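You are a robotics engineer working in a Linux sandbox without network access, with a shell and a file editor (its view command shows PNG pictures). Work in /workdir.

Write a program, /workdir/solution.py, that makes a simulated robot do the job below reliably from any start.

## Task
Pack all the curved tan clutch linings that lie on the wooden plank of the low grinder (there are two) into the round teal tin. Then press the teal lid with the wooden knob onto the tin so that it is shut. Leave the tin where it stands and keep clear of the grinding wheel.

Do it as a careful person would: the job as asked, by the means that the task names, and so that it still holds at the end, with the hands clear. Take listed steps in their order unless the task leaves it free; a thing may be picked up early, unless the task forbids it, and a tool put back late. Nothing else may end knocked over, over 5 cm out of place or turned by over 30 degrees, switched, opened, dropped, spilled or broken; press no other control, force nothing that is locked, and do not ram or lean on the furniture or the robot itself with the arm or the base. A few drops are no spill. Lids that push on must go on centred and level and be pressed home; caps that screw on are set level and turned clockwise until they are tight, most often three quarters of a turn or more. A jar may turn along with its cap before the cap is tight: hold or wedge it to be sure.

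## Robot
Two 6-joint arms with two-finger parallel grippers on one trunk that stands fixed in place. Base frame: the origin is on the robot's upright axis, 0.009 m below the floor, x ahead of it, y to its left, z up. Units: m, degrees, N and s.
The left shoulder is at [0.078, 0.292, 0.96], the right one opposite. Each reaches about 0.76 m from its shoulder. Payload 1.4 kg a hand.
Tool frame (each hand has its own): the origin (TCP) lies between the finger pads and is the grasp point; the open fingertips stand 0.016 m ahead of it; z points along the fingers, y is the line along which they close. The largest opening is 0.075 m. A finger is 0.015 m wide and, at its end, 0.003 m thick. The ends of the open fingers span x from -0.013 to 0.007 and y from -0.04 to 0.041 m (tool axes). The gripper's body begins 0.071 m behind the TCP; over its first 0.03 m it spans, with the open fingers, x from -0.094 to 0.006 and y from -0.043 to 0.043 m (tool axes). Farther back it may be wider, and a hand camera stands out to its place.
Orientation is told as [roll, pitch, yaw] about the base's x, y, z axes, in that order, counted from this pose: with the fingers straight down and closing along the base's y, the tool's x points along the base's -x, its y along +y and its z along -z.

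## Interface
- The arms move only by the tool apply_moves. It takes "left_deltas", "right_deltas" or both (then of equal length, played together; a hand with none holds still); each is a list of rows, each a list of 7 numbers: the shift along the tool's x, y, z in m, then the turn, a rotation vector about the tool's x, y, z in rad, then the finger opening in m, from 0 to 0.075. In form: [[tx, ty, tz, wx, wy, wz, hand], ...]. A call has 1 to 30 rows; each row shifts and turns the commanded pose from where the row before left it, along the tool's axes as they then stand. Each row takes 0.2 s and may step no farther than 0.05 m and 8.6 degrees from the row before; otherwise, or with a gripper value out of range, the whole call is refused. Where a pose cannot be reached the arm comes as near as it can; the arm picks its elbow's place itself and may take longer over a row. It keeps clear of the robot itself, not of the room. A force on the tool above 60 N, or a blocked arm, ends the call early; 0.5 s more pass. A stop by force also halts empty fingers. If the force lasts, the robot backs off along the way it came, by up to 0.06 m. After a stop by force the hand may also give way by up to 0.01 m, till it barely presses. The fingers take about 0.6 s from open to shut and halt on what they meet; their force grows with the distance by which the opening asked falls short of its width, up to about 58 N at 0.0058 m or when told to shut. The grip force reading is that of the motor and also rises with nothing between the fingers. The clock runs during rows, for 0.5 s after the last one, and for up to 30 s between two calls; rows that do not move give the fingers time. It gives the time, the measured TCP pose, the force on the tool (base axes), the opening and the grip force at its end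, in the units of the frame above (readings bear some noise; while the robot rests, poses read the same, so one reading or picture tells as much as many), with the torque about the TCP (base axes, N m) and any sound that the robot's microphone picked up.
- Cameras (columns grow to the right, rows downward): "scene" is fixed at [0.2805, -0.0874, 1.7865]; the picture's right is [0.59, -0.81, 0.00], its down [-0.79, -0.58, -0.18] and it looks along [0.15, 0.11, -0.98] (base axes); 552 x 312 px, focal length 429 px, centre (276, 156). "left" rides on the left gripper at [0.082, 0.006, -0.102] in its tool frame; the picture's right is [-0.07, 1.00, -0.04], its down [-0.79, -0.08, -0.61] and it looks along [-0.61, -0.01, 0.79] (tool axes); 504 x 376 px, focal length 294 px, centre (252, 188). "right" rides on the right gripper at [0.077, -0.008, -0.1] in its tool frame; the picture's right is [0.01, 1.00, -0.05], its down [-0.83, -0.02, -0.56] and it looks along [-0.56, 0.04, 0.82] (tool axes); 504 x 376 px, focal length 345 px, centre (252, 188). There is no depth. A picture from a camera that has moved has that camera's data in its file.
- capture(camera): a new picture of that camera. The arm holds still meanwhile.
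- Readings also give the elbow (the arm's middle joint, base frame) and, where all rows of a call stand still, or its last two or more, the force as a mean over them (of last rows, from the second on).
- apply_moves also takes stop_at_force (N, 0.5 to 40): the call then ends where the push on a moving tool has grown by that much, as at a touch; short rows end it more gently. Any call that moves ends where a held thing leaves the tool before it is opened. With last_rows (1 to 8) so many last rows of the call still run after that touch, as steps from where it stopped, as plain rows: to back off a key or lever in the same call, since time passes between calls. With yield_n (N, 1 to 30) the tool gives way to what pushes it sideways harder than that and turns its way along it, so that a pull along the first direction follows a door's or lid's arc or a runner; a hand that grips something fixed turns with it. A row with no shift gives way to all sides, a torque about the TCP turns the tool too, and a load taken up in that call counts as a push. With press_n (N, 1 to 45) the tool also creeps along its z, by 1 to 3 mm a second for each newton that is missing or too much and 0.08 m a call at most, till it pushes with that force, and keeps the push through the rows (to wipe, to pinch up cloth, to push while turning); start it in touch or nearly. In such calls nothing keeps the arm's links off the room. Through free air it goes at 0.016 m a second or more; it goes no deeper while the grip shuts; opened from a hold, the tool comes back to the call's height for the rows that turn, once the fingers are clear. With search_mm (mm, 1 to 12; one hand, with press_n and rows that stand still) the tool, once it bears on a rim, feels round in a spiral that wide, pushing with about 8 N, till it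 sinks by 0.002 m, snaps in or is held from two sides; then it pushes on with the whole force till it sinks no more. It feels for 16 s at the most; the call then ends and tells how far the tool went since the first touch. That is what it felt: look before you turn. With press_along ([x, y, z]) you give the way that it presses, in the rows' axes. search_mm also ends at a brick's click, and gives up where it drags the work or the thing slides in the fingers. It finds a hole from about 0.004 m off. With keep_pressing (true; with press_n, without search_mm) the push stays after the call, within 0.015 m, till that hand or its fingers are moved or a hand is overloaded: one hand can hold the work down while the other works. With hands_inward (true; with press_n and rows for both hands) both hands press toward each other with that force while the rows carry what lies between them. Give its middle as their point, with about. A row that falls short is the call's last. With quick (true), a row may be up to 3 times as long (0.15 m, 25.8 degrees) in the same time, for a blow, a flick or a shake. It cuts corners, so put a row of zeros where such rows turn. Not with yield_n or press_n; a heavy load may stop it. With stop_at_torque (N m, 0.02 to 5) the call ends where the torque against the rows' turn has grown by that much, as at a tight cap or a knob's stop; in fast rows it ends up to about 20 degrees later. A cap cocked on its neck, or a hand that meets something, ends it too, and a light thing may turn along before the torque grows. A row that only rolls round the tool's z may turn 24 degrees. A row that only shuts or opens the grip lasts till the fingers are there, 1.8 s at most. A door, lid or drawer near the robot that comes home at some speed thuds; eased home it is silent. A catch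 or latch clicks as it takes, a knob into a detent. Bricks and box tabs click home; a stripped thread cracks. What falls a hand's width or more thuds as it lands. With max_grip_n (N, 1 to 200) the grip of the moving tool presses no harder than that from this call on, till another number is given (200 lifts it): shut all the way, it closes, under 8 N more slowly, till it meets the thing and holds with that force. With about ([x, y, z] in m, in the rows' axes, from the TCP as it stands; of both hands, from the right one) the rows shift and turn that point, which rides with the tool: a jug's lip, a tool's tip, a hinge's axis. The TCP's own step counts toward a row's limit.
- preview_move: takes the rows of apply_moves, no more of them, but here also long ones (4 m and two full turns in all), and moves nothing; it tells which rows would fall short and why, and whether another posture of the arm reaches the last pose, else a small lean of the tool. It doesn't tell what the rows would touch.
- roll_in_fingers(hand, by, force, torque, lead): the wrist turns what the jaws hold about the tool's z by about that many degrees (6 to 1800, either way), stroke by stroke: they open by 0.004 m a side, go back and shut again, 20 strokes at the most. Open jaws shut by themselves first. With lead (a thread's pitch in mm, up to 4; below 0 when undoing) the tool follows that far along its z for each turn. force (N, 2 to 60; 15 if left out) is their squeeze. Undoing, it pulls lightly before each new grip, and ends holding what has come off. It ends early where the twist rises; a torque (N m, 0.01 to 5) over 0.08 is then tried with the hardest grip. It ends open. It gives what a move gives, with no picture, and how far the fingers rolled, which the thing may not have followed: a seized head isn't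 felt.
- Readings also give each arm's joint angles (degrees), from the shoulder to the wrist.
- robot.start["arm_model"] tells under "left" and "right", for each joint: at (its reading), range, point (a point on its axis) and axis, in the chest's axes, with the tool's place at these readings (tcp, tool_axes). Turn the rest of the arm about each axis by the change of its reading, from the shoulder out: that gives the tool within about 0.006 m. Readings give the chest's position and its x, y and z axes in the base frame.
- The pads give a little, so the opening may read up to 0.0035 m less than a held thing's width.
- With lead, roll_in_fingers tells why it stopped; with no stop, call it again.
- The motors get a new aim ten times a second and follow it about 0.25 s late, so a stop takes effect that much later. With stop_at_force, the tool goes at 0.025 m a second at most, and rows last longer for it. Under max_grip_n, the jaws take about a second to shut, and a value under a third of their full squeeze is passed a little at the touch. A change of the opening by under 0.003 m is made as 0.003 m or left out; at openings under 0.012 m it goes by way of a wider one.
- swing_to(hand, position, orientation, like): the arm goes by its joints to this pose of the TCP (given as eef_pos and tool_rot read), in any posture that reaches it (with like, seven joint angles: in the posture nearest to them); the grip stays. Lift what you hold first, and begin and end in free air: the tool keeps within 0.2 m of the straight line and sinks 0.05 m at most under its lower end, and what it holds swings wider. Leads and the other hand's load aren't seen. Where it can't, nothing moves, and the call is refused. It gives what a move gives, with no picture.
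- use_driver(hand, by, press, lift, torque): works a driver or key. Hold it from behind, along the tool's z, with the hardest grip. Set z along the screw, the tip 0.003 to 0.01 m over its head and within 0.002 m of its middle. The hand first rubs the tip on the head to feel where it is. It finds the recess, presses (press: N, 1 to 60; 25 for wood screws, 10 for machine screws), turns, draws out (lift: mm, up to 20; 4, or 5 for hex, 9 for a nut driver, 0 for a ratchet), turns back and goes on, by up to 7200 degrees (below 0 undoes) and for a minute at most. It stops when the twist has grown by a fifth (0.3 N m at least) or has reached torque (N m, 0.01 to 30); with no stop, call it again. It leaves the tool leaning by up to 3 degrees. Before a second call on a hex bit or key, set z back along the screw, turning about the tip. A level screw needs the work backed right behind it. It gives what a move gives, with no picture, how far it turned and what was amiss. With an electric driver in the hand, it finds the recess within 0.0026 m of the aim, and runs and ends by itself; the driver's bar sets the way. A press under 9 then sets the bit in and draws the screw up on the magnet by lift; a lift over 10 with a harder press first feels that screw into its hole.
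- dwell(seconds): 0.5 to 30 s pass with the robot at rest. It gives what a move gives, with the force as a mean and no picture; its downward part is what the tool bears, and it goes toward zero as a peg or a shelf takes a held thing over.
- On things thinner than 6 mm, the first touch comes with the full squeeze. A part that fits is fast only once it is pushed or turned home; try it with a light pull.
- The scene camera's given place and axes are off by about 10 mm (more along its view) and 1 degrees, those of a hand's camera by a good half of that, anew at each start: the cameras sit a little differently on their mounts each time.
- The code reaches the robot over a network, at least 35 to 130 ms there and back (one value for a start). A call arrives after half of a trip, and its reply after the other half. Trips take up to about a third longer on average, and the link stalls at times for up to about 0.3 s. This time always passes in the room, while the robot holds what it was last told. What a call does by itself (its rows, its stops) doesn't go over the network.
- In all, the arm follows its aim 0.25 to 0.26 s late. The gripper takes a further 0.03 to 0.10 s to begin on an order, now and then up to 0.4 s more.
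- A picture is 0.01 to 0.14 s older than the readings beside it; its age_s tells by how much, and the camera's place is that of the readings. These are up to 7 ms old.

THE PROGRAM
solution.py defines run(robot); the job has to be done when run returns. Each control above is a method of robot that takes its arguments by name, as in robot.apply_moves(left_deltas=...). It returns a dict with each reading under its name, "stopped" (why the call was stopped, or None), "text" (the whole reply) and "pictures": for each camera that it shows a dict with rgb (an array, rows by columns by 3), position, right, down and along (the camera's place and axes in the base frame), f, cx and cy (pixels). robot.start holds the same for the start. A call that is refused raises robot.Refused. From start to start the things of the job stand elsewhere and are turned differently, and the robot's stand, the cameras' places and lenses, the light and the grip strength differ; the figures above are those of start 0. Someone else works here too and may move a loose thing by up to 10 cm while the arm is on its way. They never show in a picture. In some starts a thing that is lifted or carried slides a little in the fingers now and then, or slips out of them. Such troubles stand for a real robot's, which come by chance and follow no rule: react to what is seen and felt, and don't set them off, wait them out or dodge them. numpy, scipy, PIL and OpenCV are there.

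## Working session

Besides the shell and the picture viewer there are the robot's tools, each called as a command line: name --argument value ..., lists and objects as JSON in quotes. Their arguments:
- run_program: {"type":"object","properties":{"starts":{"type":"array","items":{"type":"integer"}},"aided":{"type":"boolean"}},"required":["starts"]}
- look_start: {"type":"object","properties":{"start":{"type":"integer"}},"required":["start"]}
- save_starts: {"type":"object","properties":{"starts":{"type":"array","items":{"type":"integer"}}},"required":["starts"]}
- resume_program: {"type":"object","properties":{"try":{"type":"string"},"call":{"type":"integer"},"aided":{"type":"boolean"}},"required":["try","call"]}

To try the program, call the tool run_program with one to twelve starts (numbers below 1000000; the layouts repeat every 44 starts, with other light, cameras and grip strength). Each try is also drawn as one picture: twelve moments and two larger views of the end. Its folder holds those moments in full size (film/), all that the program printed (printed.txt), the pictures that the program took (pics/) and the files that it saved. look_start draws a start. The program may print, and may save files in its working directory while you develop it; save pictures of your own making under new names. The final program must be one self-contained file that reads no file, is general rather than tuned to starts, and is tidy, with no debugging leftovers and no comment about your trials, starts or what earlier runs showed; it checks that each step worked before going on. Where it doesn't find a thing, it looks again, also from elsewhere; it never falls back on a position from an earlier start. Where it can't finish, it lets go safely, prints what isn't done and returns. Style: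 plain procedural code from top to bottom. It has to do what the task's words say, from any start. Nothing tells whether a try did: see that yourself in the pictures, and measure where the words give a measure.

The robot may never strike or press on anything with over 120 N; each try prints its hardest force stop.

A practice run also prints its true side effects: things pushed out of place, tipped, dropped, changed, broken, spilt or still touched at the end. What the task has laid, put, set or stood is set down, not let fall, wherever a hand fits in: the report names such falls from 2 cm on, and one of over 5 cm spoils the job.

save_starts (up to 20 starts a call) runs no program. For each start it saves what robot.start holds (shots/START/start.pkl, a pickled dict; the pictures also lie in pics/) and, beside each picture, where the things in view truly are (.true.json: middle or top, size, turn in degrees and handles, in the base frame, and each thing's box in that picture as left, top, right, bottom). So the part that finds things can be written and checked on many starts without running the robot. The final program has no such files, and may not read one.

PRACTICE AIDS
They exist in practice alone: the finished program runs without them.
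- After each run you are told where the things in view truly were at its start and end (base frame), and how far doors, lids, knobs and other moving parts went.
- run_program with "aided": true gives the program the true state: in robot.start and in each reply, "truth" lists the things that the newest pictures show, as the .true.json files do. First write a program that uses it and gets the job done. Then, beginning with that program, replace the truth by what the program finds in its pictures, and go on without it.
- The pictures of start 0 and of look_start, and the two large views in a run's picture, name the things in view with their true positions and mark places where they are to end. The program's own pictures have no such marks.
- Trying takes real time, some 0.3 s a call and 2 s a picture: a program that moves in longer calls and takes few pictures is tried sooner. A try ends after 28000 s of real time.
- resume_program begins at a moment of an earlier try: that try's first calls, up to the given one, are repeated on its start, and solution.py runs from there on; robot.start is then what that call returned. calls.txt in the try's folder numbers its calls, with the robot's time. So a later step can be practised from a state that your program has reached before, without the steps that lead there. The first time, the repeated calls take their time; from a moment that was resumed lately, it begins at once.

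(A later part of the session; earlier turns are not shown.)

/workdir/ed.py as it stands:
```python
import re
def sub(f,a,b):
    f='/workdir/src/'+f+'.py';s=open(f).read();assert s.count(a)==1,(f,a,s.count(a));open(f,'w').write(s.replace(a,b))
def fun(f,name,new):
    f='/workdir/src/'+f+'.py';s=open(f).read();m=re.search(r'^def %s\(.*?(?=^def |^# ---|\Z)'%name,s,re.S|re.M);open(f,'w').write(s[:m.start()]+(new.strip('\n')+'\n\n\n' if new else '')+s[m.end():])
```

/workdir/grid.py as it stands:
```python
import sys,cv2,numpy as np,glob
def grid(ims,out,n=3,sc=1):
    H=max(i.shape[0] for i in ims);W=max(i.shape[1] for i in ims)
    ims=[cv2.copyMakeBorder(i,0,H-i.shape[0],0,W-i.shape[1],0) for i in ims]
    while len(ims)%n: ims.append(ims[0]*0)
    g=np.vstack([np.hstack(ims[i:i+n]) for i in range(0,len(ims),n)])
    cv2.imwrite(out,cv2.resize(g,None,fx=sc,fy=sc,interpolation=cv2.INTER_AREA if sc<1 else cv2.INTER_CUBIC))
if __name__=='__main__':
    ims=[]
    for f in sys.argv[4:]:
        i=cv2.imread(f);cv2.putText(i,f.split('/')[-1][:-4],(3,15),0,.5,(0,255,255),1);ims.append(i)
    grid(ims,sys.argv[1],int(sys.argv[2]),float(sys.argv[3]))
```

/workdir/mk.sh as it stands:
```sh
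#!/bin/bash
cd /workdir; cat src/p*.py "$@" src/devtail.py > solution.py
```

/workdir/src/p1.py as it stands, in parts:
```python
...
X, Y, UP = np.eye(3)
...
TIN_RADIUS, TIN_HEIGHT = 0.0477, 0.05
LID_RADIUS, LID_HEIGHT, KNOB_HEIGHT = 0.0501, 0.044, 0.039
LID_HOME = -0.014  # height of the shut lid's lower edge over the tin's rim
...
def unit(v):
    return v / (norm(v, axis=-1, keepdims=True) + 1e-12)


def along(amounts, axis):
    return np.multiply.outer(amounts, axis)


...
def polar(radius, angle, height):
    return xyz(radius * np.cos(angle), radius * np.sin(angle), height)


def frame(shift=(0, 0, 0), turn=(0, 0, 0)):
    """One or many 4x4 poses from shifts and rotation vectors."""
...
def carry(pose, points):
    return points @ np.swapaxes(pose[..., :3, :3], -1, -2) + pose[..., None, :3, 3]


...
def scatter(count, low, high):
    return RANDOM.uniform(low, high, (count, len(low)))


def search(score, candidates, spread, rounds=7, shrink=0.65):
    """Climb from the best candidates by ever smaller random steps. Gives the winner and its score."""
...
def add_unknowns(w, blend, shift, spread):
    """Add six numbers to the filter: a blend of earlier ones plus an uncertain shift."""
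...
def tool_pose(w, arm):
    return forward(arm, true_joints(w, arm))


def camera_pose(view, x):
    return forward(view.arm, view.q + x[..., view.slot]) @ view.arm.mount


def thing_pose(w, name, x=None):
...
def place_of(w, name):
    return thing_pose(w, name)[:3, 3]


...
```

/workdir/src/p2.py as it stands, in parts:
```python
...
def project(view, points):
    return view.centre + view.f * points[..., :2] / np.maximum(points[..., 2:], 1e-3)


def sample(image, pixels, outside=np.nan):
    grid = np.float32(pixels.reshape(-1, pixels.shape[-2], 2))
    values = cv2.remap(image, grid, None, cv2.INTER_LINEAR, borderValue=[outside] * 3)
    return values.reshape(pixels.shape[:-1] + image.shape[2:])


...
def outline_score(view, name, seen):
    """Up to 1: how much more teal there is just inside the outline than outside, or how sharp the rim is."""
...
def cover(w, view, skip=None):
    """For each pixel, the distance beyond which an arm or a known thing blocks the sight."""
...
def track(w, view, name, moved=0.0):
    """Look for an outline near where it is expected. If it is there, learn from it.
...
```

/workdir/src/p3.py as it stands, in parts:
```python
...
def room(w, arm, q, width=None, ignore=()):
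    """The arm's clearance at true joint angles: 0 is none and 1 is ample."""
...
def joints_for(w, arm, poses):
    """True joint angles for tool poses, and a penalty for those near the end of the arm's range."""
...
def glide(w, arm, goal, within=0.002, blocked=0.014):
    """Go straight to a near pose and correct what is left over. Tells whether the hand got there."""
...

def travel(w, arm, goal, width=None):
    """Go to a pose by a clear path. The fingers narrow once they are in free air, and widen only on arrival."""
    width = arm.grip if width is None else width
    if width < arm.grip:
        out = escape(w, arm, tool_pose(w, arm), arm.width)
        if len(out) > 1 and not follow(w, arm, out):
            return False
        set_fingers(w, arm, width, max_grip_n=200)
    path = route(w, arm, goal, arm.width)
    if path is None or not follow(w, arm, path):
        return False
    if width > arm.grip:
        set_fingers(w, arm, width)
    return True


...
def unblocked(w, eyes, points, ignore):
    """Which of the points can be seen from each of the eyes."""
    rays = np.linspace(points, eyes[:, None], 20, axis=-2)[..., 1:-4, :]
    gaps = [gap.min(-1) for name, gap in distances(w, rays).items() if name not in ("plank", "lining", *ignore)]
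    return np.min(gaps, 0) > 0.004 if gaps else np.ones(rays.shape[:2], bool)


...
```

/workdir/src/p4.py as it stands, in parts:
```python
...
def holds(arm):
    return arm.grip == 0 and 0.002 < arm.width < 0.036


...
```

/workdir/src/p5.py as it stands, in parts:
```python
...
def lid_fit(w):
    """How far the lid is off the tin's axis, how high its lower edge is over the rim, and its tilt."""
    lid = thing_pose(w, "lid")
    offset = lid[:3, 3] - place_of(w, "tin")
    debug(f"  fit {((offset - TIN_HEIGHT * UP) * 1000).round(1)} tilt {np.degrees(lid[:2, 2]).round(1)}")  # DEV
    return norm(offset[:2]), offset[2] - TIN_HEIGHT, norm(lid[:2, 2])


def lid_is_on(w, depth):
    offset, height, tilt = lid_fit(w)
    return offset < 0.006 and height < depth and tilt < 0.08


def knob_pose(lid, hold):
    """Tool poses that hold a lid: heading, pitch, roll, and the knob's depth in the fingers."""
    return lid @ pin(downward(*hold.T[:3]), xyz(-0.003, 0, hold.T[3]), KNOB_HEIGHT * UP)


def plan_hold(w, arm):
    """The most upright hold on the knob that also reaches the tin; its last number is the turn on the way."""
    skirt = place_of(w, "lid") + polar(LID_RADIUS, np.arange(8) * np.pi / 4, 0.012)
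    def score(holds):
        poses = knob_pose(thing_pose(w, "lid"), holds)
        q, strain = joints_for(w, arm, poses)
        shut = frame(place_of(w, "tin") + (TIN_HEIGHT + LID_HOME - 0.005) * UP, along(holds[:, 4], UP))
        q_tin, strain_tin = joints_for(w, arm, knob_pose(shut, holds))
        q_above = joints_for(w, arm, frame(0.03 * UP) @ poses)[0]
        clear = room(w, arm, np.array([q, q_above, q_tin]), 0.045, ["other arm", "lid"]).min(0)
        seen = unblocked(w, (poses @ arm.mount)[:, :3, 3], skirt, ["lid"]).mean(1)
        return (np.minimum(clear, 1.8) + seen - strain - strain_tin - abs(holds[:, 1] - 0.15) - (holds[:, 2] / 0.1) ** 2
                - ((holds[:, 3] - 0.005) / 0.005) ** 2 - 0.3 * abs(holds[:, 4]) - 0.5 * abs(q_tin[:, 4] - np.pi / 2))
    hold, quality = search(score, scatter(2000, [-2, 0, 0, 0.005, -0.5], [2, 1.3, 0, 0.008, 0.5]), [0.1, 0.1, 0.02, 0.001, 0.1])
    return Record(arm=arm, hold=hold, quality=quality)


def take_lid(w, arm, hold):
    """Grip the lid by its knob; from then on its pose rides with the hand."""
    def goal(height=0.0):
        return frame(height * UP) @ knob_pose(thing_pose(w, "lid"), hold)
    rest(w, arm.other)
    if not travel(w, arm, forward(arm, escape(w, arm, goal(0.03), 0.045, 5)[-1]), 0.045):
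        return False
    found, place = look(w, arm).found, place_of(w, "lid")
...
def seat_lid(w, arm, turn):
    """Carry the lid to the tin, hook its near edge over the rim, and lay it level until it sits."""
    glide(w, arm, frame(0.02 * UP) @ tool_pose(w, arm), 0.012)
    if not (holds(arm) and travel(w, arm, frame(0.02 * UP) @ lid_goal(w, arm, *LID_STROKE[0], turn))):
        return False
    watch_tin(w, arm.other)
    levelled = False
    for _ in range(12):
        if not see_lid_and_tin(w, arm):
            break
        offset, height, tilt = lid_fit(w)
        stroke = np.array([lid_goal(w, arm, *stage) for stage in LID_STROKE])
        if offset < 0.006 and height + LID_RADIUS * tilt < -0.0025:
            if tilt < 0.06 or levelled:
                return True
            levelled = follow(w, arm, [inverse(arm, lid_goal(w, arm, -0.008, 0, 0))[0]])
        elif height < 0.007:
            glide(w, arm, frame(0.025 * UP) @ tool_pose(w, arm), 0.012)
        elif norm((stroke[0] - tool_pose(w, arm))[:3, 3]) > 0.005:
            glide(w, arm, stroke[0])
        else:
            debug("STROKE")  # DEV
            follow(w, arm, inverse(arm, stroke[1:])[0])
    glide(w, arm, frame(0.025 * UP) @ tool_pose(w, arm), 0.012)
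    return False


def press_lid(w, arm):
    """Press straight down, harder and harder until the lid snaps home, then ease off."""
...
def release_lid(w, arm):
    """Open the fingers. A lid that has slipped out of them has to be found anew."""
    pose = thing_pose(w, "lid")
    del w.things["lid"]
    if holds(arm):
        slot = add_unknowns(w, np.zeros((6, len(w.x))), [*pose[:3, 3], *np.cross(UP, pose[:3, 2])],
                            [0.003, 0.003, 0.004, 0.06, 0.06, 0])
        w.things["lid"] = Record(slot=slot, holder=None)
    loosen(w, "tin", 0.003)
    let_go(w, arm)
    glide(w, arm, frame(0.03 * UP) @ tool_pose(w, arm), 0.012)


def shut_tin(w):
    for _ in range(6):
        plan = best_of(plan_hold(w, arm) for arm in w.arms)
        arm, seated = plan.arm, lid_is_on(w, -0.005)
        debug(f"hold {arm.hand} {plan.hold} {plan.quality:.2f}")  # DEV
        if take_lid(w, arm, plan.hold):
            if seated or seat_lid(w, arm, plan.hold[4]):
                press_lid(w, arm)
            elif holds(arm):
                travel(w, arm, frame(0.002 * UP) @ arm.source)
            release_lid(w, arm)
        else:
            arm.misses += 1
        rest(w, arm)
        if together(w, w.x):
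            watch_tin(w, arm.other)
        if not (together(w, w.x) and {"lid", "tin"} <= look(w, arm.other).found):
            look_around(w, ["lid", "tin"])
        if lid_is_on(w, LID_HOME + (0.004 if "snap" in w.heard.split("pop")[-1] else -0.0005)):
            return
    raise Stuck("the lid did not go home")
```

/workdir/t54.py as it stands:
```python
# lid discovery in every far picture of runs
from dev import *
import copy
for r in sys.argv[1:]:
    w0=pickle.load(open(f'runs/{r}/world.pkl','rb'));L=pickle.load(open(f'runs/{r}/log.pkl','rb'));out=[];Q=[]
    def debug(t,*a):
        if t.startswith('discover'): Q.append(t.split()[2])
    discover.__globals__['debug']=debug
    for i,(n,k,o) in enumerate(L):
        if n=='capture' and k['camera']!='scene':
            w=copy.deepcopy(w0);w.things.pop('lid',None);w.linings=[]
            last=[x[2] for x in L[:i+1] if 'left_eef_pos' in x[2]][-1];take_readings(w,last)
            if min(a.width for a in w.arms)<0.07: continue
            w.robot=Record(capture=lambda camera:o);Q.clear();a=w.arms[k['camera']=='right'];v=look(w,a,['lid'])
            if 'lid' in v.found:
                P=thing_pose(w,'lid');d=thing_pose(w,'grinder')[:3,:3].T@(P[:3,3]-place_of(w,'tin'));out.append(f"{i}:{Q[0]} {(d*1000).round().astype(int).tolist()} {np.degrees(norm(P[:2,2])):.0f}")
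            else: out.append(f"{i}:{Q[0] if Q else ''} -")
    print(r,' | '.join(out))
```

run_program --starts '[13240,13237,13226,13228,13229,13230,13232,13242]' --aided true

```text
start 13240: the program ran to its end; ended at 219 s after 108 calls; force stops 0; side effects: none; picture: runs/046_start13240/film.png
truly, at the start (base frame, m): clutch lining middle [0.485, -0.041, 0.562], turned -14.0 degrees; packing tin middle [0.466, 0.048, 0.58], turned -91.0 degrees; clutch lining middle [0.408, -0.013, 0.562], turned -78.0 degrees; lid middle [0.577, 0.086, 0.577], turned -91.0 degrees; low grinder wheel middle [0.617, -0.231, 0.68], turned to -0.0 degrees (shut 0.0, open 360.0); low grinder switch middle [0.572, -0.271, 0.593], turned to -12.0 degrees (shut -12.0, open 12.0)
truly, at the end (base frame, m): clutch lining middle [0.464, 0.058, 0.571], turned -48.0 degrees; packing tin middle [0.466, 0.048, 0.58], turned -91.0 degrees; clutch lining middle [0.465, 0.053, 0.566], turned 71.0 degrees; low grinder wheel middle [0.617, -0.231, 0.68], turned to -0.0 degrees (shut 0.0, open 360.0); low grinder switch middle [0.572, -0.271, 0.593], turned to -12.0 degrees (shut -12.0, open 12.0); lid middle [0.521, 0.049, 0.607], turned -85.0 degrees; fan rotor middle [0.111, -0.423, 0.541], turned to 0.0 degrees (shut 0.0, open 360.0)
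truly, parts that move: low grinder wheel turns from 0 (shut) to 360 (open) degrees: -0 at the start, -0 to -0 on the way, -0 at the end; low grinder switch turns from -12 (shut) to 12 (open) degrees: -12 at the start, -12 to -12 on the way, -12 at the end; fan rotor turns from 0 (shut) to 360 (open) degrees: 0 at the start, 0 to 0 on the way, 0 at the end
Not done: could not find the lid. 2 of 2 linings are packed and the tin is not shut.

start 13237: the program ran to its end; ended at 214 s after 104 calls; force stops 0; side effects: none; picture: runs/046_start13237/film.png
truly, at the start (base frame, m): clutch lining middle [0.532, -0.097, 0.553], turned -173.0 degrees; packing tin middle [0.531, 0.005, 0.572], turned -95.0 degrees; clutch lining middle [0.469, -0.039, 0.553], turned -70.0 degrees; low grinder wheel middle [0.663, -0.284, 0.672], turned to -0.0 degrees (shut 0.0, open 360.0); low grinder switch middle [0.615, -0.32, 0.584], turned to -12.0 degrees (shut -12.0, open 12.0)
truly, at the end (base frame, m): clutch lining middle [0.52, 0.005, 0.558], turned -162.0 degrees; packing tin middle [0.531, 0.005, 0.572], turned -95.0 degrees; clutch lining middle [0.535, -0.012, 0.558], turned -177.0 degrees; low grinder wheel middle [0.663, -0.284, 0.672], turned to -0.0 degrees (shut 0.0, open 360.0); low grinder switch middle [0.615, -0.32, 0.584], turned to -12.0 degrees (shut -12.0, open 12.0)
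truly, parts that move: low grinder wheel turns from 0 (shut) to 360 (open) degrees: -0 at the start, -0 to -0 on the way, -0 at the end; low grinder switch turns from -12 (shut) to 12 (open) degrees: -12 at the start, -12 to -12 on the way, -12 at the end; fan rotor turns from 0 (shut) to 360 (open) degrees: 0 at the start, 0 to 0 on the way, 0 at the end
Not done: could not find the lid. 2 of 2 linings are packed and the tin is not shut.

start 13226: the program ran to its end; ended at 205 s after 88 calls; force stops 0; side effects: plank lining on the floor; picture: runs/046_start13226/film.png
truly, at the start (base frame, m): clutch lining middle [0.533, -0.104, 0.566], turned 37.0 degrees; packing tin middle [0.545, -0.008, 0.585], turned -95.0 degrees; clutch lining middle [0.479, -0.051, 0.566], turned -77.0 degrees; low grinder wheel middle [0.676, -0.297, 0.685], turned to -0.0 degrees (shut 0.0, open 360.0)
truly, at the end (base frame, m): clutch lining middle [0.552, -0.008, 0.57], turned 50.0 degrees; packing tin middle [0.545, -0.008, 0.585], turned -95.0 degrees; clutch lining middle [0.674, -0.072, 0.016], turned 168.0 degrees; low grinder wheel middle [0.676, -0.297, 0.685], turned to -0.0 degrees (shut 0.0, open 360.0); low grinder switch middle [0.629, -0.333, 0.597], turned to -12.0 degrees (shut -12.0, open 12.0); fan rotor middle [0.158, -0.454, 0.545], turned to 0.0 degrees (shut 0.0, open 360.0)
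truly, parts that move: low grinder wheel turns from 0 (shut) to 360 (open) degrees: -0 at the start, -0 to -0 on the way, -0 at the end; fan rotor turns from 0 (shut) to 360 (open) degrees: 0 at the start, 0 to 0 on the way, 0 at the end; low grinder switch turns from -12 (shut) to 12 (open) degrees: -12 at the start, -12 to -12 on the way, -12 at the end
Not done: a lining was not found. 1 of 2 linings are packed and the tin is not shut.

start 13228: the program ran to its end; ended at 232 s after 121 calls; force stops 0; side effects: none; picture: runs/046_start13228/film.png
truly, at the start (base frame, m): clutch lining middle [0.547, -0.042, 0.552], turned 15.0 degrees; packing tin middle [0.526, 0.051, 0.57], turned -84.0 degrees; clutch lining middle [0.469, 0.005, 0.552], turned -64.0 degrees; low grinder wheel middle [0.71, -0.207, 0.67], turned to -0.0 degrees (shut 0.0, open 360.0); lid middle [0.632, 0.102, 0.567], turned -84.0 degrees
truly, at the end (base frame, m): packing tin middle [0.526, 0.051, 0.57], turned -84.0 degrees; fan rotor middle [0.231, -0.46, 0.531], turned to 0.0 degrees (shut 0.0, open 360.0); lid middle [0.526, 0.051, 0.603], turned -85.0 degrees; low grinder wheel middle [0.71, -0.207, 0.67], turned to -0.0 degrees (shut 0.0, open 360.0)
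truly, parts that move: low grinder wheel turns from 0 (shut) to 360 (open) degrees: -0 at the start, -0 to -0 on the way, -0 at the end; fan rotor turns from 0 (shut) to 360 (open) degrees: 0 at the start, 0 to 0 on the way, 0 at the end; low grinder switch turns from -12 (shut) to 12 (open) degrees: -12 at the start, -12 to -12 on the way, -12 at the end
Both linings are in the tin and its lid is pressed home.

start 13229: the program ran to its end; ended at 206 s after 85 calls; force stops 0; side effects: plank lining was dropped, not set down; picture: runs/046_start13229/film.png
truly, at the start (base frame, m): clutch lining middle [0.46, -0.145, 0.553], turned 149.0 degrees; packing tin middle [0.472, -0.017, 0.572], turned -96.0 degrees; clutch lining middle [0.396, -0.044, 0.553], turned -83.0 degrees; low grinder wheel middle [0.597, -0.308, 0.672], turned to -0.0 degrees (shut 0.0, open 360.0); low grinder switch middle [0.549, -0.344, 0.584], turned to -12.0 degrees (shut -12.0, open 12.0); lid middle [0.586, 0.011, 0.568], turned -96.0 degrees
truly, at the end (base frame, m): clutch lining middle [0.476, -0.016, 0.557], turned 177.0 degrees; packing tin middle [0.472, -0.017, 0.572], turned -96.0 degrees; clutch lining middle [0.161, 0.005, 0.052], turned -93.0 degrees; low grinder wheel middle [0.597, -0.308, 0.672], turned to -0.0 degrees (shut 0.0, open 360.0); low grinder switch middle [0.549, -0.344, 0.584], turned to -12.0 degrees (shut -12.0, open 12.0)
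truly, parts that move: low grinder wheel turns from 0 (shut) to 360 (open) degrees: -0 at the start, -0 to -0 on the way, -0 at the end; low grinder switch turns from -12 (shut) to 12 (open) degrees: -12 at the start, -12 to -12 on the way, -12 at the end
Not done: a lining was not found. 1 of 2 linings are packed and the tin is not shut.

start 13230: the program ran to its end; ended at 221 s after 118 calls; force stops 0; side effects: none; picture: runs/046_start13230/film.png
truly, at the start (base frame, m): clutch lining middle [0.528, -0.025, 0.565], turned 155.0 degrees; packing tin middle [0.521, 0.073, 0.584], turned -89.0 degrees; clutch lining middle [0.458, 0.028, 0.565], turned -66.0 degrees; low grinder wheel middle [0.683, -0.2, 0.684], turned to -0.0 degrees (shut 0.0, open 360.0); lid middle [0.63, 0.115, 0.581], turned -89.0 degrees; low grinder switch middle [0.64, -0.241, 0.596], turned to -12.0 degrees (shut -12.0, open 12.0)
truly, at the end (base frame, m): packing tin middle [0.521, 0.074, 0.584], turned -89.0 degrees; lid middle [0.521, 0.074, 0.617], turned -89.0 degrees; fan rotor middle [0.186, -0.414, 0.544], turned to 0.0 degrees (shut 0.0, open 360.0); low grinder wheel middle [0.683, -0.2, 0.684], turned to -0.0 degrees (shut 0.0, open 360.0); low grinder switch middle [0.64, -0.241, 0.596], turned to -12.0 degrees (shut -12.0, open 12.0)
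truly, parts that move: low grinder wheel turns from 0 (shut) to 360 (open) degrees: -0 at the start, -0 to -0 on the way, -0 at the end; low grinder switch turns from -12 (shut) to 12 (open) degrees: -12 at the start, -12 to -12 on the way, -12 at the end; fan rotor turns from 0 (shut) to 360 (open) degrees: 0 at the start, 0 to 0 on the way, 0 at the end
Both linings are in the tin and its lid is pressed home.

start 13232: the program ran to its end; ended at 242 s after 124 calls; force stops 0; side effects: none; picture: runs/046_start13232/film.png
truly, at the start (base frame, m): clutch lining middle [0.568, -0.077, 0.558], turned 9.0 degrees; packing tin middle [0.558, 0.0, 0.577], turned -91.0 degrees; clutch lining middle [0.492, -0.032, 0.558], turned -77.0 degrees; lid middle [0.669, 0.039, 0.573], turned -91.0 degrees; low grinder wheel middle [0.712, -0.278, 0.677], turned to -0.0 degrees (shut 0.0, open 360.0)
truly, at the end (base frame, m): packing tin middle [0.56, -0.002, 0.577], turned -91.0 degrees; fan rotor middle [0.208, -0.475, 0.537], turned to 0.0 degrees (shut 0.0, open 360.0); low grinder wheel middle [0.712, -0.278, 0.677], turned to -0.0 degrees (shut 0.0, open 360.0); low grinder switch middle [0.667, -0.318, 0.589], turned to -12.0 degrees (shut -12.0, open 12.0)
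truly, parts that move: low grinder wheel turns from 0 (shut) to 360 (open) degrees: -0 at the start, -0 to -0 on the way, -0 at the end; fan rotor turns from 0 (shut) to 360 (open) degrees: 0 at the start, 0 to 0 on the way, 0 at the end; low grinder switch turns from -12 (shut) to 12 (open) degrees: -12 at the start, -12 to -12 on the way, -12 at the end
Both linings are in the tin and its lid is pressed home.

start 13242: the program ran to its end; ended at 500 s after 326 calls; force stops 0; side effects: none; picture: runs/046_start13242/film.png
truly, at the start (base frame, m): clutch lining middle [0.543, -0.092, 0.557], turned -47.0 degrees; packing tin middle [0.549, 0.003, 0.576], turned -91.0 degrees; clutch lining middle [0.486, -0.036, 0.557], turned -71.0 degrees; low grinder wheel middle [0.702, -0.274, 0.676], turned to -0.0 degrees (shut 0.0, open 360.0); lid middle [0.659, 0.042, 0.573], turned -91.0 degrees
truly, at the end (base frame, m): packing tin middle [0.546, 0.004, 0.576], turned -89.0 degrees; fan rotor middle [0.197, -0.47, 0.536], turned to 0.0 degrees (shut 0.0, open 360.0); low grinder wheel middle [0.702, -0.274, 0.676], turned to -0.0 degrees (shut 0.0, open 360.0); low grinder switch middle [0.657, -0.315, 0.588], turned to -12.0 degrees (shut -12.0, open 12.0); lid middle [0.546, 0.004, 0.61], turned -83.0 degrees
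truly, parts that move: low grinder wheel turns from 0 (shut) to 360 (open) degrees: -0 at the start, -0 to -0 on the way, -0 at the end; fan rotor turns from 0 (shut) to 360 (open) degrees: 0 at the start, 0 to 0 on the way, 0 at the end; low grinder switch turns from -12 (shut) to 12 (open) degrees: -12 at the start, -12 to -12 on the way, -12 at the end
Both linings are in the tin and its lid is pressed home.
```

```bash
cd /workdir && for s in 13240 13237 13226 13228 13229 13230 13232 13242; do echo == $s; grep "FAULT\|HEARD\|discover lid\|FILL\|] hold" runs/046_start$s/dbg.txt | sed 's/ t=[0-9]*//; s/\(discover lid [0-9.-]*\).*/\1/; s/\(hold [a-z]*\).*\] /\1 /' | tr '\n' ';'; echo; done; ls runs/046_start13240/v*.jpg | tail -9 | xargs -n1 basename | tr '\n' ' '; ls runs/046_start13237/v*.jpg | tail -9| xargs -n1 basename | tr '\n' ' '
```

```text
== 13240
[33] FAULT lining at [-2. -1. 46.] low 34;[40] FILL 0.24;[68] FILL 0.35;[68] hold left 1.82;[78] FAULT lid at [19. 53. 96.] low 92;[86] discover lid 0.34;[88] discover lid 0.44;[91] discover lid 0.10;[94] discover lid 0.48;[96] discover lid 0.30;[99] discover lid -0.00;[102] discover lid 0.32;[104] discover lid 0.45;[107] discover lid 0.45;
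== 13237
[28] FAULT lining at [ -9. -44.  84.] low 71;[35] FILL 0.13;[62] FILL 0.39;[62] hold left 1.23;[74] FAULT lid at [25. 59. 98.] low 94;[82] discover lid 0.41;[84] discover lid 0.46;[87] discover lid 0.38;[90] discover lid 0.48;[92] discover lid 0.46;[95] discover lid 0.23;[98] discover lid 0.42;[100] discover lid 0.51;[103] discover lid 0.48;
== 13226
[30] FAULT lining at [ -0. -89.  16.] low 11;[31] HEARD thud;[36] FILL 0.00;[74] FILL 0.22;
== 13228
[32] FAULT lining at [ 0.  1. 42.] low 30;[39] FILL 0.17;[66] FILL 0.39;[66] hold left 1.43;[79] FAULT lid at [ 26. 116.  48.] low 47;[87] discover lid 0.74;[89] hold left 1.44;[113] HEARD snap;
== 13229
[28] FAULT lining at [-16. -67.  87.] low 76;[29] HEARD thud;[34] FILL 0.00;[71] FILL 0.24;
== 13230
[29] FAULT lining at [ 1. -1. 84.] low 75;[35] FILL 0.21;[66] FILL 0.40;[66] hold left 1.57;[89] FAULT lid at [-3. -2. 65.] low 60;[99] discover lid 0.68;[101] hold left 2.13;[110] HEARD snap;
== 13232
[37] FILL 0.23;[53] FAULT lining at [ 49. -23.  84.] low 77;[60] FILL 0.22;[88] FILL 0.33;[88] hold left 1.08;[110] FAULT lid at [ 4.  3. 49.] low 46;[116] HEARD snap;
== 13242
[31] FAULT lining at [ 1.  1. 36.] low 25;[38] FILL 0.20;[64] FILL 0.34;[64] hold left 1.17;[75] FAULT lid at [27. 69. 97.] low 95;[83] discover lid 0.58;[85] hold left 0.57;[153] hold left 0.47;[219] hold left 1.16;[229] hold right 0.98;[269] discover lid 0.64;[271] hold left 0.46;[321] HEARD snap;
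v086_left.jpg v088_left.jpg v091_right.jpg v094_left.jpg v096_left.jpg v099_right.jpg v102_left.jpg v104_left.jpg v107_right.jpg v082_left.jpg v084_left.jpg v087_right.jpg v090_left.jpg v092_left.jpg v095_right.jpg v098_left.jpg v100_left.jpg v103_right.jpg 
```

```bash
cd /workdir && python3 grid.py g.jpg 3 0.85 runs/046_start13240/v086_left.jpg runs/046_start13240/v088_left.jpg runs/046_start13237/v082_left.jpg runs/046_start13237/v084_left.jpg runs/046_start13242/v083_left.jpg $(ls runs/046_start13242/v1*.jpg | sed -n 2p); sed -n '/\[85 t.*hold/,/\[112 /p' runs/046_start13242/dbg.txt | grep -v route | cut -c1-150
```

```text
[85 t=169] hold left [-0.4549  1.285   0.0008  0.0055 -0.0783] 0.57
[88 t=175] look left ['grinder', 'lid'] hand shift [ 0.  -0.2 -0.1] grinder:0.91/23/0.06 lid:0.68/31/0.36
[90 t=177] look left ['grinder', 'lid'] hand shift [0.2 1.  0.7] grinder:1.00/24/0.10 lid:0.67/44/0.37
[90 t=177]   glide [  1.5  -2.9 -31.5] 0.8
[91 t=178]   glide [-0.1  0.2 -0.4] 0.4
[92 t=178] look left ['grinder'] hand shift [-0.  -0.5  0.3] grinder:1.00/20/0.20
[92 t=178]   glide [-0.1  0.7 -0.7] 0.3
[93 t=180] knob width 0.0206
[93 t=180]   glide [ 0.  0. 20.] 0.0
[94 t=181]   glide [ 0.2  0.4 -0. ] 0.2
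[97 t=192] look left [] hand shift [0. 0. 0.] lid:0.12/36/1.10
[98 t=192] look right ['lid', 'tin'] hand shift [ 1.4 -0.3  0.7] tin:0.62/64/0.22 lid:0.87/57/0.23 rim:0.84/40/0.21
[98 t=192]   fit [-7.   0.1 36.4] tilt [-1.2  2.6]
[98 t=192]   glide [ -0.6   3.2 -23.9] 3.8
[99 t=194] STOPPED None ['left hand out of reach, approached as far as the arm can: row 2 (row 2: joint 4 at its end (1 is at the shoulder); short by 
[100 t=195] BLOCKED [ -4.3   4.2 -22.6]
[101 t=195] look left ['grinder', 'tin'] hand shift [-0.4  0.1 -0.2] grinder:1.00/14/0.07 rim:0.58/30/0.34
[102 t=195] look right ['lid', 'tin'] hand shift [0.6 0.3 0.5] tin:0.61/64/0.23 lid:0.92/53/0.29 rim:0.72/40/0.20
[102 t=195]   fit [-1.9 -1.2 35.9] tilt [-3.2  3.3]
[102 t=195]   glide [ -4.4   4.  -23.1] 1.8
[103 t=196] STOPPED None ['left hand out of reach, approached as far as the arm can: row 2 (row 2: joint 4 at its end (1 is at the shoulder); short by
[104 t=197] BLOCKED [ -5.6   4.1 -18.5]
[105 t=197] look left ['tin'] hand shift [0.  0.  0.1] tin:0.69/27/0.37
[106 t=197] look right ['lid', 'tin'] hand shift [ 0.  -0.1  0.1] tin:0.61/64/0.20 lid:0.92/60/0.20
[106 t=197]   fit [-0.6 -0.5 30.9] tilt [-3.  3.]
[106 t=197]   glide [ -5.8   3.5 -18.2] 2.0
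[107 t=199] STOPPED None ['left hand out of reach, approached as far as the arm can: row 2 (row 2: joint 4 at its end (1 is at the shoulder); short by
[108 t=200] BLOCKED [ -7.    4.1 -15.6]
[109 t=200] look left ['lid', 'tin'] hand shift [-0.   0.   0.1] tin:0.81/27/0.18 lid:0.19/39/0.90
[110 t=200] look right ['lid', 'tin'] hand shift [ 0.2 -0.  -0.4] tin:0.62/64/0.25 lid:0.28/57/0.94
[110 t=200]   fit [ 1.6 -2.7 25.2] tilt [-6.3  5.5]
[110 t=200]   glide [ -5.8   3.9 -11.8] 2.9
[111 t=201]   glide [-1.8  0.4 -3.3] 0.9
[112 t=202]   glide [-1.1  0.4 -2.4] 0.8
```

View /workdir/g.jpg

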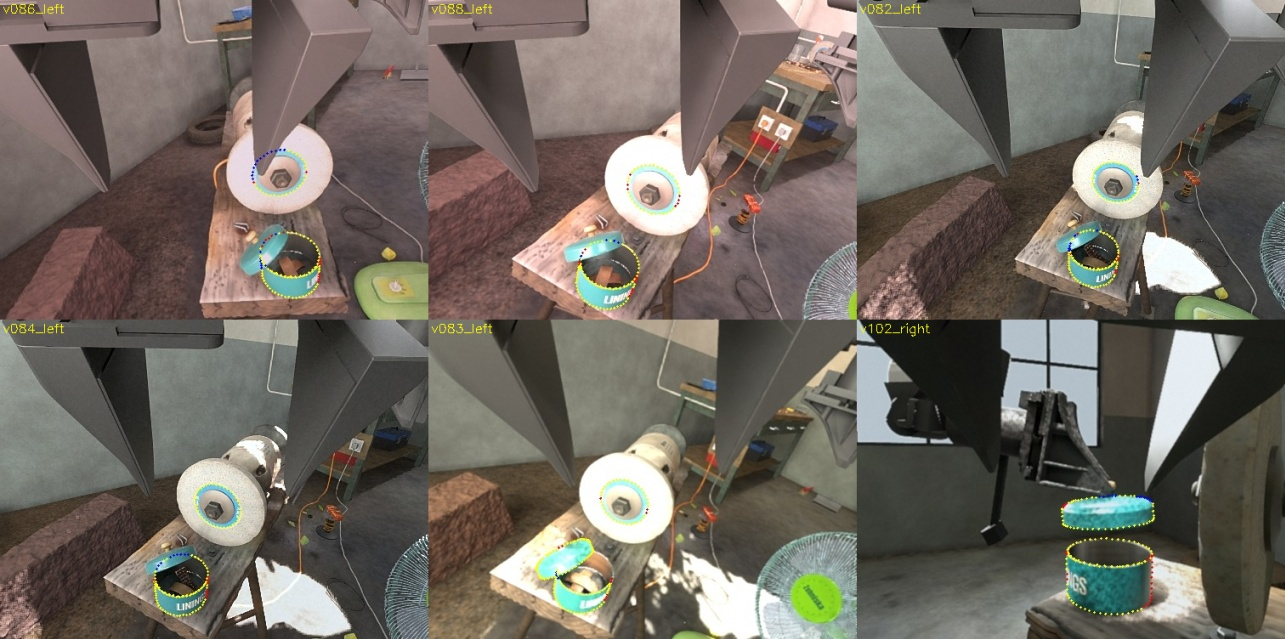

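```bash
cd /workdir && python3 - <<'E'
from ed import *
fun('p2','discover','''
def seek_lid(view, to_camera, tin):
    """The lid's likeliest place and turn, and their score: flat on the plank, on the tin, or leaning off it."""
    underside = polar(np.array([LID_RADIUS, 0.03]), np.arange(24)[:, None] * np.pi / 12, [0, -LID_HOME])
    def resting(c):
        shift = c[:, :3] * [1, 1, 0]
        turn = np.cross(UP, unit(shift)) * c[:, 3:].clip(-0.15, 0.9) * (norm(shift, axis=1, keepdims=True) < 0.09)
        points = carry(frame(shift, turn), underside.reshape(-1, 3))
        height = (TIN_HEIGHT * (norm(points[..., :2], axis=-1) < TIN_RADIUS) - points[..., 2]).max(1)
        return tin + shift + along(height + c[:, 2].clip(-0.01, 0.01), UP), turn
    def score(c):
        seen = to_camera @ frame(*resting(c))
        dome = sample(view.teal, project(view, carry(seen, underside[::2, 1])), 0)
        return outline_score(view, "lid", seen) * ((dome > 0.3).mean(1) > 0.7)
    options = scatter(40000, [-0.2, -0.2, -0.008, -0.15], [0.2, 0.2, 0.008, 0.9])
    best, quality = search(score, options, [0.006, 0.006, 0.003, 0.12], 9)
    return np.hstack(resting(best[None]))[0], quality


def seek_upright(view, to_camera, name, near):
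    """The likeliest place and turn of the tin or the grinder, level with a thing near it, and their score."""
    def score(c):
        seen = to_camera @ frame(near + c[:, :3], c[:, 3:])
        possible = norm(c[:, :2], axis=1) > 0.09 if name == "tin" else (seen[:, :3, 0] * seen[:, :3, 3]).sum(1) > 0.05
        return outline_score(view, name, seen) * possible
    extent = np.array([0.28, 0.28, 0.02, 0, 0, np.pi * (name == "grinder")])
    best, quality = search(score, scatter(40000, -extent, extent), extent * [0.03, 0.03, 0.3, 0, 0, 0.08], 9)
    return best + [*near, 0, 0, 0], quality


def discover(w, view, name):
    """Search the whole picture for a thing, and take it into the filter anew if its outline is there."""
    known, w.things = w.things, {other: thing for other, thing in w.things.items() if other != name}
    beside = next(other for other in ("tin", "grinder", "lid") if other in w.things)
    to_camera, near, blend = inv(camera_pose(view, w.x)), place_of(w, beside), np.zeros((6, len(w.x)))
    if name == "lid":
        best, quality = seek_lid(view, to_camera, near)
        spread = [0.02, 0.02, 0.008, 0.15, 0.15, 0]
    else:
        unclaimed = Record(**dict(vars(view), teal=np.where(cover(w, view) < 9, np.nan, view.teal)))
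        best, quality = seek_upright(unclaimed, to_camera, name, near)
        spread = [0.028, 0.028, 3e-4, 0, 0, 0.3 * (name == "grinder")]
        blend[2, w.things[beside].slot[2]], best[2] = 1, 0
    debug(f"discover {name} {quality:.2f} {best}")  # DEV
    w.things[name] = Record(slot=add_unknowns(w, blend, best, spread), holder=None)
    if quality > (0.5 if name == "lid" else 0.38) and track(w, view, name):
        return True
    w.things = known
    return False
''')
E
export OMP_NUM_THREADS=1; sed -i 's/if n==.capture. and k/if i>=int(os.environ.get("FROM",0)) and n=="capture" and k/' t54.py; (FROM=80 python3 t54.py 046_start13240 046_start13237 046_start13242 046_start13230 > a.txt &  python3 t54.py 044_start13204 044_start13201 041_start8823 > b.txt; wait); cat a.txt b.txt
```

```text
046_start13240 86:0.58 [23, 35, 30] 41 | 88:0.69 [25, 38, 29] 41 | 91:0.62 [18, 35, 37] 42 | 94:0.70 [24, 40, 31] 39 | 96:0.59 [21, 33, 33] 41 | 99:0.00 - | 102:0.62 [23, 35, 31] 41 | 104:0.68 [27, 41, 27] 40 | 107:0.66 [19, 37, 36] 40
046_start13237 82:0.64 [27, 35, 31] 40 | 84:0.67 [28, 37, 31] 39 | 87:0.68 [22, 39, 30] 39 | 90:0.64 [26, 33, 32] 40 | 92:0.65 [25, 32, 33] 40 | 95:0.44 - | 98:0.67 [26, 33, 33] 40 | 100:0.72 [29, 42, 28] 38 | 103:0.72 [24, 40, 31] 39
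046_start13242 83:0.79 [14, 42, 34] 38 | 85:0.81 [13, 42, 36] 39 | 148:0.57 [36, 33, 36] 35 | 151:0.81 [18, 43, 31] 37 | 153:0.80 [18, 43, 31] 37 | 219:0.58 [39, 29, 37] 34 | 229:0.55 [40, 29, 37] 34 | 267:0.48 - | 269:0.81 [18, 42, 31] 39 | 271:0.79 [15, 40, 34] 39 | 325:0.60 [0, 0, 37] 1
046_start13230 99:0.85 [-18, 2, 48] 33 | 101:0.75 [1, 1, 36] 0 | 117:0.38 -
044_start13204 2:0.74 [32, 120, -8] 1 | 4:0.06 - | 7:0.88 [24, 116, -2] 0 | 9:0.75 [26, 118, -3] 1 | 12:0.50 - | 15:0.00 - | 40:0.00 - | 44:0.32 - | 46:0.45 - | 69:0.05 - | 87:0.32 - | 96:0.92 [20, 112, -1] 0 | 98:0.85 [20, 113, -2] 1 | 100:0.88 [19, 112, 0] 0 | 103:0.56 [19, 114, -1] 2 | 106:0.62 [21, 116, -3] 1 | 108:0.72 [20, 113, -1] 0 | 111:0.38 - | 114:0.70 [19, 113, 0] 0 | 116:0.76 [19, 112, 0] 0 | 119:0.63 [20, 117, -4] 1
044_start13201 2:0.33 - | 4:0.33 - | 7:0.78 [24, 116, -2] 0 | 9:0.82 [22, 115, 0] 1 | 12:0.78 [23, 116, -1] 1 | 14:0.62 [22, 115, 0] 0 | 37:-0.00 - | 39:0.12 - | 41:0.53 [22, 117, -1] 2 | 62:0.57 [23, 116, -1] 1 | 81:0.18 - | 84:0.80 [21, 115, -3] 1 | 86:0.77 [19, 113, -1] 0 | 114:0.48 -
041_start8823 2:0.62 [26, 117, -3] 1 | 4:0.37 - | 7:0.90 [21, 115, 2] 1 | 9:0.88 [21, 115, 1] 1 | 12:0.67 [24, 117, -3] 1 | 14:0.46 - | 37: - | 39:0.28 - | 42:0.64 [23, 116, -2] 1 | 58:0.25 - | 60:0.62 [23, 116, -1] 1 | 81: - | 99:0.21 - | 102:0.89 [19, 118, 0] 0 | 104:0.89 [18, 118, 1] 1 | 133:0.29 -
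```

```bash
cd /workdir && python3 - <<'E'
from ed import *
sub('p2','''        dome = sample(view.teal, project(view, carry(seen, underside[::2, 1])), 0)
        return outline_score(view, "lid", seen) * ((dome > 0.3).mean(1) > 0.7)
''','''        dome, knob = (sample(view.teal, project(view, carry(seen, part)), 0)
                      for part in (underside[::2, 1], KNOB_HEIGHT * UP))
        return outline_score(view, "lid", seen) * ((dome > 0.3).mean(1) > 0.7) * (1 - 0.5 * knob[:, 0])
''')
fun('p5','plan_hold','''
def plan_hold(w, arm):
    """The most upright hold on the knob that also reaches the tin.

    Its last two numbers are the turn on the way and the share of its tilt that the lid still has on arrival.
    """
    lid, tin = thing_pose(w, "lid"), place_of(w, "tin")
    skirt = carry(lid, polar(LID_RADIUS, np.arange(8) * np.pi / 4, 0.012))
    def on_tin(holds, height):
        tilt = along(holds.T[5].clip(0), np.cross(UP, lid[:3, 2]))
        height = TIN_HEIGHT + height + LID_RADIUS * norm(tilt, axis=-1)
        return knob_pose(frame(tin + along(height, UP), along(holds.T[4], UP)) @ frame(turn=tilt), holds)
    def score(holds):
        poses = knob_pose(lid, holds)
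        q, strain = joints_for(w, arm, np.array([poses, on_tin(holds, LID_HOME - 0.005), frame(0.03 * UP) @ poses]))
        clear = room(w, arm, q, 0.045, ["other arm", "lid"]).min(0)
        seen = unblocked(w, (poses @ arm.mount)[:, :3, 3], skirt, ["lid"]).mean(1)
        _, pitch, roll, depth, turn, unlevelled = holds.T
        return (np.minimum(clear, 1.8) + seen - strain[0] - strain[1] - abs(pitch - 0.15) - (roll / 0.1) ** 2
                - ((depth - 0.005) / 0.005) ** 2 - 0.3 * abs(turn) - 1.5 * abs(unlevelled) - 0.5 * abs(q[1, :, 4] - np.pi / 2))
    options = scatter(2000, [-2, 0, 0, 0.005, -0.5, 0], [2, 1.5, 0, 0.008, 0.5, norm(lid[:2, 2])])
    hold, quality = search(score, options, [0.1, 0.1, 0.02, 0.001, 0.1, 0.03])
    return Record(arm=arm, hold=hold, quality=quality, on_rim=on_tin(hold, 0))
''')
sub('p5','''        arm, seated = plan.arm, lid_is_on(w, -0.005)
''','''        arm, seated, leaning = plan.arm, lid_is_on(w, -0.005), lid_fit(w)[2] > 0.25
''')
sub('p5','''            if seated or seat_lid(w, arm, plan.hold[4]):
                press_lid(w, arm)
''','''            if not seated:
                lift(w, arm, 0.02)
            if leaning:
                travel(w, arm, frame(0.02 * UP) @ plan.on_rim) and glide(w, arm, plan.on_rim)
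            elif seated or seat_lid(w, arm, plan.hold[4]):
                press_lid(w, arm)
''')
sub('p5','''            if leaning:
                travel(w, arm, frame(0.02 * UP) @ plan.on_rim) and glide(w, arm, plan.on_rim)
''','''            if leaning and travel(w, arm, frame(0.02 * UP) @ plan.on_rim):
                glide(w, arm, plan.on_rim)
''')
sub('p5','''    glide(w, arm, frame(0.02 * UP) @ tool_pose(w, arm), 0.012)
    if not (holds''','''    if not (holds''')
sub('p5','''            glide(w, arm, frame(0.025 * UP) @ tool_pose(w, arm), 0.012)
''','''            lift(w, arm, 0.025)
''')
sub('p5','''    glide(w, arm, frame(0.025 * UP) @ tool_pose(w, arm), 0.012)
''','''    lift(w, arm, 0.025)
''')
sub('p5','''    glide(w, arm, frame(0.03 * UP) @ tool_pose(w, arm), 0.012)
''','''    lift(w, arm, 0.03)
''')
sub('p3','''def travel(w, arm, goal, width=None):''','''def lift(w, arm, height):
    glide(w, arm, frame(height * UP) @ tool_pose(w, arm), 0.012)


def travel(w, arm, goal, width=None):''')
sub('p5','''def shut_tin(w):
''','''def shut_tin(w):
    """Seat the lid and press it home. A lid that leans on the tin is first laid on the rim and taken anew."""
''')
E
sed -n '/^def shut_tin/,$p' src/p5.py
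sed -i "s/^FAULT = .*/FAULT = {'lining': -1, 'lid': FR.integers(8, 15)}/" exp/faults.py && ./mk.sh exp/faults.py
```

```text
def shut_tin(w):
    """Seat the lid and press it home. A lid that leans on the tin is first laid on the rim and taken anew."""
    for _ in range(6):
        plan = best_of(plan_hold(w, arm) for arm in w.arms)
        arm, seated, leaning = plan.arm, lid_is_on(w, -0.005), lid_fit(w)[2] > 0.25
        debug(f"hold {arm.hand} {plan.hold} {plan.quality:.2f}")  # DEV
        if take_lid(w, arm, plan.hold):
            if not seated:
                lift(w, arm, 0.02)
            if leaning and travel(w, arm, frame(0.02 * UP) @ plan.on_rim):
                glide(w, arm, plan.on_rim)
            elif seated or seat_lid(w, arm, plan.hold[4]):
                press_lid(w, arm)
            elif holds(arm):
                travel(w, arm, frame(0.002 * UP) @ arm.source)
            release_lid(w, arm)
        else:
            arm.misses += 1
        rest(w, arm)
        if together(w, w.x):
            watch_tin(w, arm.other)
        if not (together(w, w.x) and {"lid", "tin"} <= look(w, arm.other).found):
            look_around(w, ["lid", "tin"])
        if lid_is_on(w, LID_HOME + (0.004 if "snap" in w.heard.split("pop")[-1] else -0.0005)):
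            return
    raise Stuck("the lid did not go home")
```

run_program --starts '[13240,13237,13226,13229,13232,13242]' --aided true

```text
start 13240: the program ran to its end; ended at 423 s after 190 calls; force stops 0; side effects: none; picture: runs/047_start13240/film.png
truly, at the start (base frame, m): clutch lining middle [0.485, -0.041, 0.562], turned -14.0 degrees; packing tin middle [0.466, 0.048, 0.58], turned -91.0 degrees; clutch lining middle [0.408, -0.013, 0.562], turned -78.0 degrees; lid middle [0.577, 0.086, 0.577], turned -91.0 degrees; low grinder wheel middle [0.617, -0.231, 0.68], turned to -0.0 degrees (shut 0.0, open 360.0); low grinder switch middle [0.572, -0.271, 0.593], turned to -12.0 degrees (shut -12.0, open 12.0)
truly, at the end (base frame, m): packing tin middle [0.466, 0.048, 0.58], turned -91.0 degrees; low grinder wheel middle [0.617, -0.231, 0.68], turned to -0.0 degrees (shut 0.0, open 360.0); low grinder switch middle [0.572, -0.271, 0.593], turned to -12.0 degrees (shut -12.0, open 12.0); lid middle [0.466, 0.048, 0.614], turned -89.0 degrees; fan rotor middle [0.111, -0.423, 0.541], turned to 0.0 degrees (shut 0.0, open 360.0)
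truly, parts that move: low grinder wheel turns from 0 (shut) to 360 (open) degrees: -0 at the start, -0 to -0 on the way, -0 at the end; low grinder switch turns from -12 (shut) to 12 (open) degrees: -12 at the start, -12 to -12 on the way, -12 at the end; fan rotor turns from 0 (shut) to 360 (open) degrees: 0 at the start, 0 to 0 on the way, 0 at the end
Not done: the lid did not go home. 2 of 2 linings are packed and the tin is not shut.

start 13237: the program ran to its end; ended at 237 s after 127 calls; force stops 0; side effects: none; picture: runs/047_start13237/film.png
truly, at the start (base frame, m): clutch lining middle [0.532, -0.097, 0.553], turned -173.0 degrees; packing tin middle [0.531, 0.005, 0.572], turned -95.0 degrees; clutch lining middle [0.469, -0.039, 0.553], turned -70.0 degrees; low grinder wheel middle [0.663, -0.284, 0.672], turned to -0.0 degrees (shut 0.0, open 360.0); low grinder switch middle [0.615, -0.32, 0.584], turned to -12.0 degrees (shut -12.0, open 12.0)
truly, at the end (base frame, m): packing tin middle [0.531, 0.005, 0.572], turned -95.0 degrees; low grinder wheel middle [0.663, -0.284, 0.672], turned to -0.0 degrees (shut 0.0, open 360.0); low grinder switch middle [0.615, -0.32, 0.584], turned to -12.0 degrees (shut -12.0, open 12.0); lid middle [0.531, 0.005, 0.605], turned -94.0 degrees
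truly, parts that move: low grinder wheel turns from 0 (shut) to 360 (open) degrees: -0 at the start, -0 to -0 on the way, -0 at the end; low grinder switch turns from -12 (shut) to 12 (open) degrees: -12 at the start, -12 to -12 on the way, -12 at the end; fan rotor turns from 0 (shut) to 360 (open) degrees: 0 at the start, 0 to 0 on the way, 0 at the end
Both linings are in the tin and its lid is pressed home.

start 13226: the program ran to its end; ended at 258 s after 147 calls; force stops 0; side effects: none; picture: runs/047_start13226/film.png
truly, at the start (base frame, m): clutch lining middle [0.533, -0.104, 0.566], turned 37.0 degrees; packing tin middle [0.545, -0.008, 0.585], turned -95.0 degrees; clutch lining middle [0.479, -0.051, 0.566], turned -77.0 degrees; low grinder wheel middle [0.676, -0.297, 0.685], turned to -0.0 degrees (shut 0.0, open 360.0)
truly, at the end (base frame, m): packing tin middle [0.541, -0.011, 0.585], turned -95.0 degrees; low grinder wheel middle [0.676, -0.297, 0.685], turned to -0.0 degrees (shut 0.0, open 360.0); low grinder switch middle [0.629, -0.333, 0.597], turned to -12.0 degrees (shut -12.0, open 12.0); fan rotor middle [0.158, -0.454, 0.545], turned to 0.0 degrees (shut 0.0, open 360.0); lid middle [0.541, -0.011, 0.618], turned -95.0 degrees
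truly, parts that move: low grinder wheel turns from 0 (shut) to 360 (open) degrees: -0 at the start, -0 to -0 on the way, -0 at the end; fan rotor turns from 0 (shut) to 360 (open) degrees: 0 at the start, 0 to 0 on the way, 0 at the end; low grinder switch turns from -12 (shut) to 12 (open) degrees: -12 at the start, -12 to -12 on the way, -12 at the end
Both linings are in the tin and its lid is pressed home.

start 13229: the program ran to its end; ended at 227 s after 124 calls; force stops 0; side effects: none; picture: runs/047_start13229/film.png
truly, at the start (base frame, m): clutch lining middle [0.46, -0.145, 0.553], turned 149.0 degrees; packing tin middle [0.472, -0.017, 0.572], turned -96.0 degrees; clutch lining middle [0.396, -0.044, 0.553], turned -83.0 degrees; low grinder wheel middle [0.597, -0.308, 0.672], turned to -0.0 degrees (shut 0.0, open 360.0); low grinder switch middle [0.549, -0.344, 0.584], turned to -12.0 degrees (shut -12.0, open 12.0); lid middle [0.586, 0.011, 0.568], turned -96.0 degrees
truly, at the end (base frame, m): packing tin middle [0.471, -0.015, 0.572], turned -97.0 degrees; low grinder wheel middle [0.597, -0.308, 0.672], turned to -0.0 degrees (shut 0.0, open 360.0); low grinder switch middle [0.549, -0.344, 0.584], turned to -12.0 degrees (shut -12.0, open 12.0); lid middle [0.471, -0.015, 0.605], turned -104.0 degrees
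truly, parts that move: low grinder wheel turns from 0 (shut) to 360 (open) degrees: -0 at the start, -0 to -0 on the way, -0 at the end; low grinder switch turns from -12 (shut) to 12 (open) degrees: -12 at the start, -12 to -12 on the way, -12 at the end; fan rotor turns from 0 (shut) to 360 (open) degrees: 0 at the start, 0 to 0 on the way, 0 at the end
Both linings are in the tin and its lid is pressed home.

start 13232: the program ran to its end; ended at 237 s after 130 calls; force stops 0; side effects: none; picture: runs/047_start13232/film.png
truly, at the start (base frame, m): clutch lining middle [0.568, -0.077, 0.558], turned 9.0 degrees; packing tin middle [0.558, 0.0, 0.577], turned -91.0 degrees; clutch lining middle [0.492, -0.032, 0.558], turned -77.0 degrees; lid middle [0.669, 0.039, 0.573], turned -91.0 degrees; low grinder wheel middle [0.712, -0.278, 0.677], turned to -0.0 degrees (shut 0.0, open 360.0)
truly, at the end (base frame, m): packing tin middle [0.559, 0.0, 0.577], turned -90.0 degrees; fan rotor middle [0.208, -0.475, 0.537], turned to 0.0 degrees (shut 0.0, open 360.0); low grinder wheel middle [0.712, -0.278, 0.677], turned to -0.0 degrees (shut 0.0, open 360.0); low grinder switch middle [0.667, -0.318, 0.589], turned to -12.0 degrees (shut -12.0, open 12.0)
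truly, parts that move: low grinder wheel turns from 0 (shut) to 360 (open) degrees: -0 at the start, -0 to -0 on the way, -0 at the end; fan rotor turns from 0 (shut) to 360 (open) degrees: 0 at the start, 0 to 0 on the way, 0 at the end; low grinder switch turns from -12 (shut) to 12 (open) degrees: -12 at the start, -12 to -12 on the way, -12 at the end
Both linings are in the tin and its lid is pressed home.

start 13242: the program ran to its end; ended at 238 s after 120 calls; force stops 0; side effects: none; picture: runs/047_start13242/film.png
truly, at the start (base frame, m): clutch lining middle [0.543, -0.092, 0.557], turned -47.0 degrees; packing tin middle [0.549, 0.003, 0.576], turned -91.0 degrees; clutch lining middle [0.486, -0.036, 0.557], turned -71.0 degrees; low grinder wheel middle [0.702, -0.274, 0.676], turned to -0.0 degrees (shut 0.0, open 360.0); lid middle [0.659, 0.042, 0.573], turned -91.0 degrees
truly, at the end (base frame, m): packing tin middle [0.55, 0.004, 0.576], turned -91.0 degrees; fan rotor middle [0.197, -0.47, 0.536], turned to 0.0 degrees (shut 0.0, open 360.0); low grinder wheel middle [0.702, -0.274, 0.676], turned to -0.0 degrees (shut 0.0, open 360.0); low grinder switch middle [0.657, -0.315, 0.588], turned to -12.0 degrees (shut -12.0, open 12.0); lid middle [0.55, 0.004, 0.609], turned -80.0 degrees
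truly, parts that move: low grinder wheel turns from 0 (shut) to 360 (open) degrees: -0 at the start, -0 to -0 on the way, -0 at the end; fan rotor turns from 0 (shut) to 360 (open) degrees: 0 at the start, 0 to 0 on the way, 0 at the end; low grinder switch turns from -12 (shut) to 12 (open) degrees: -12 at the start, -12 to -12 on the way, -12 at the end
Both linings are in the tin and its lid is pressed home.
```

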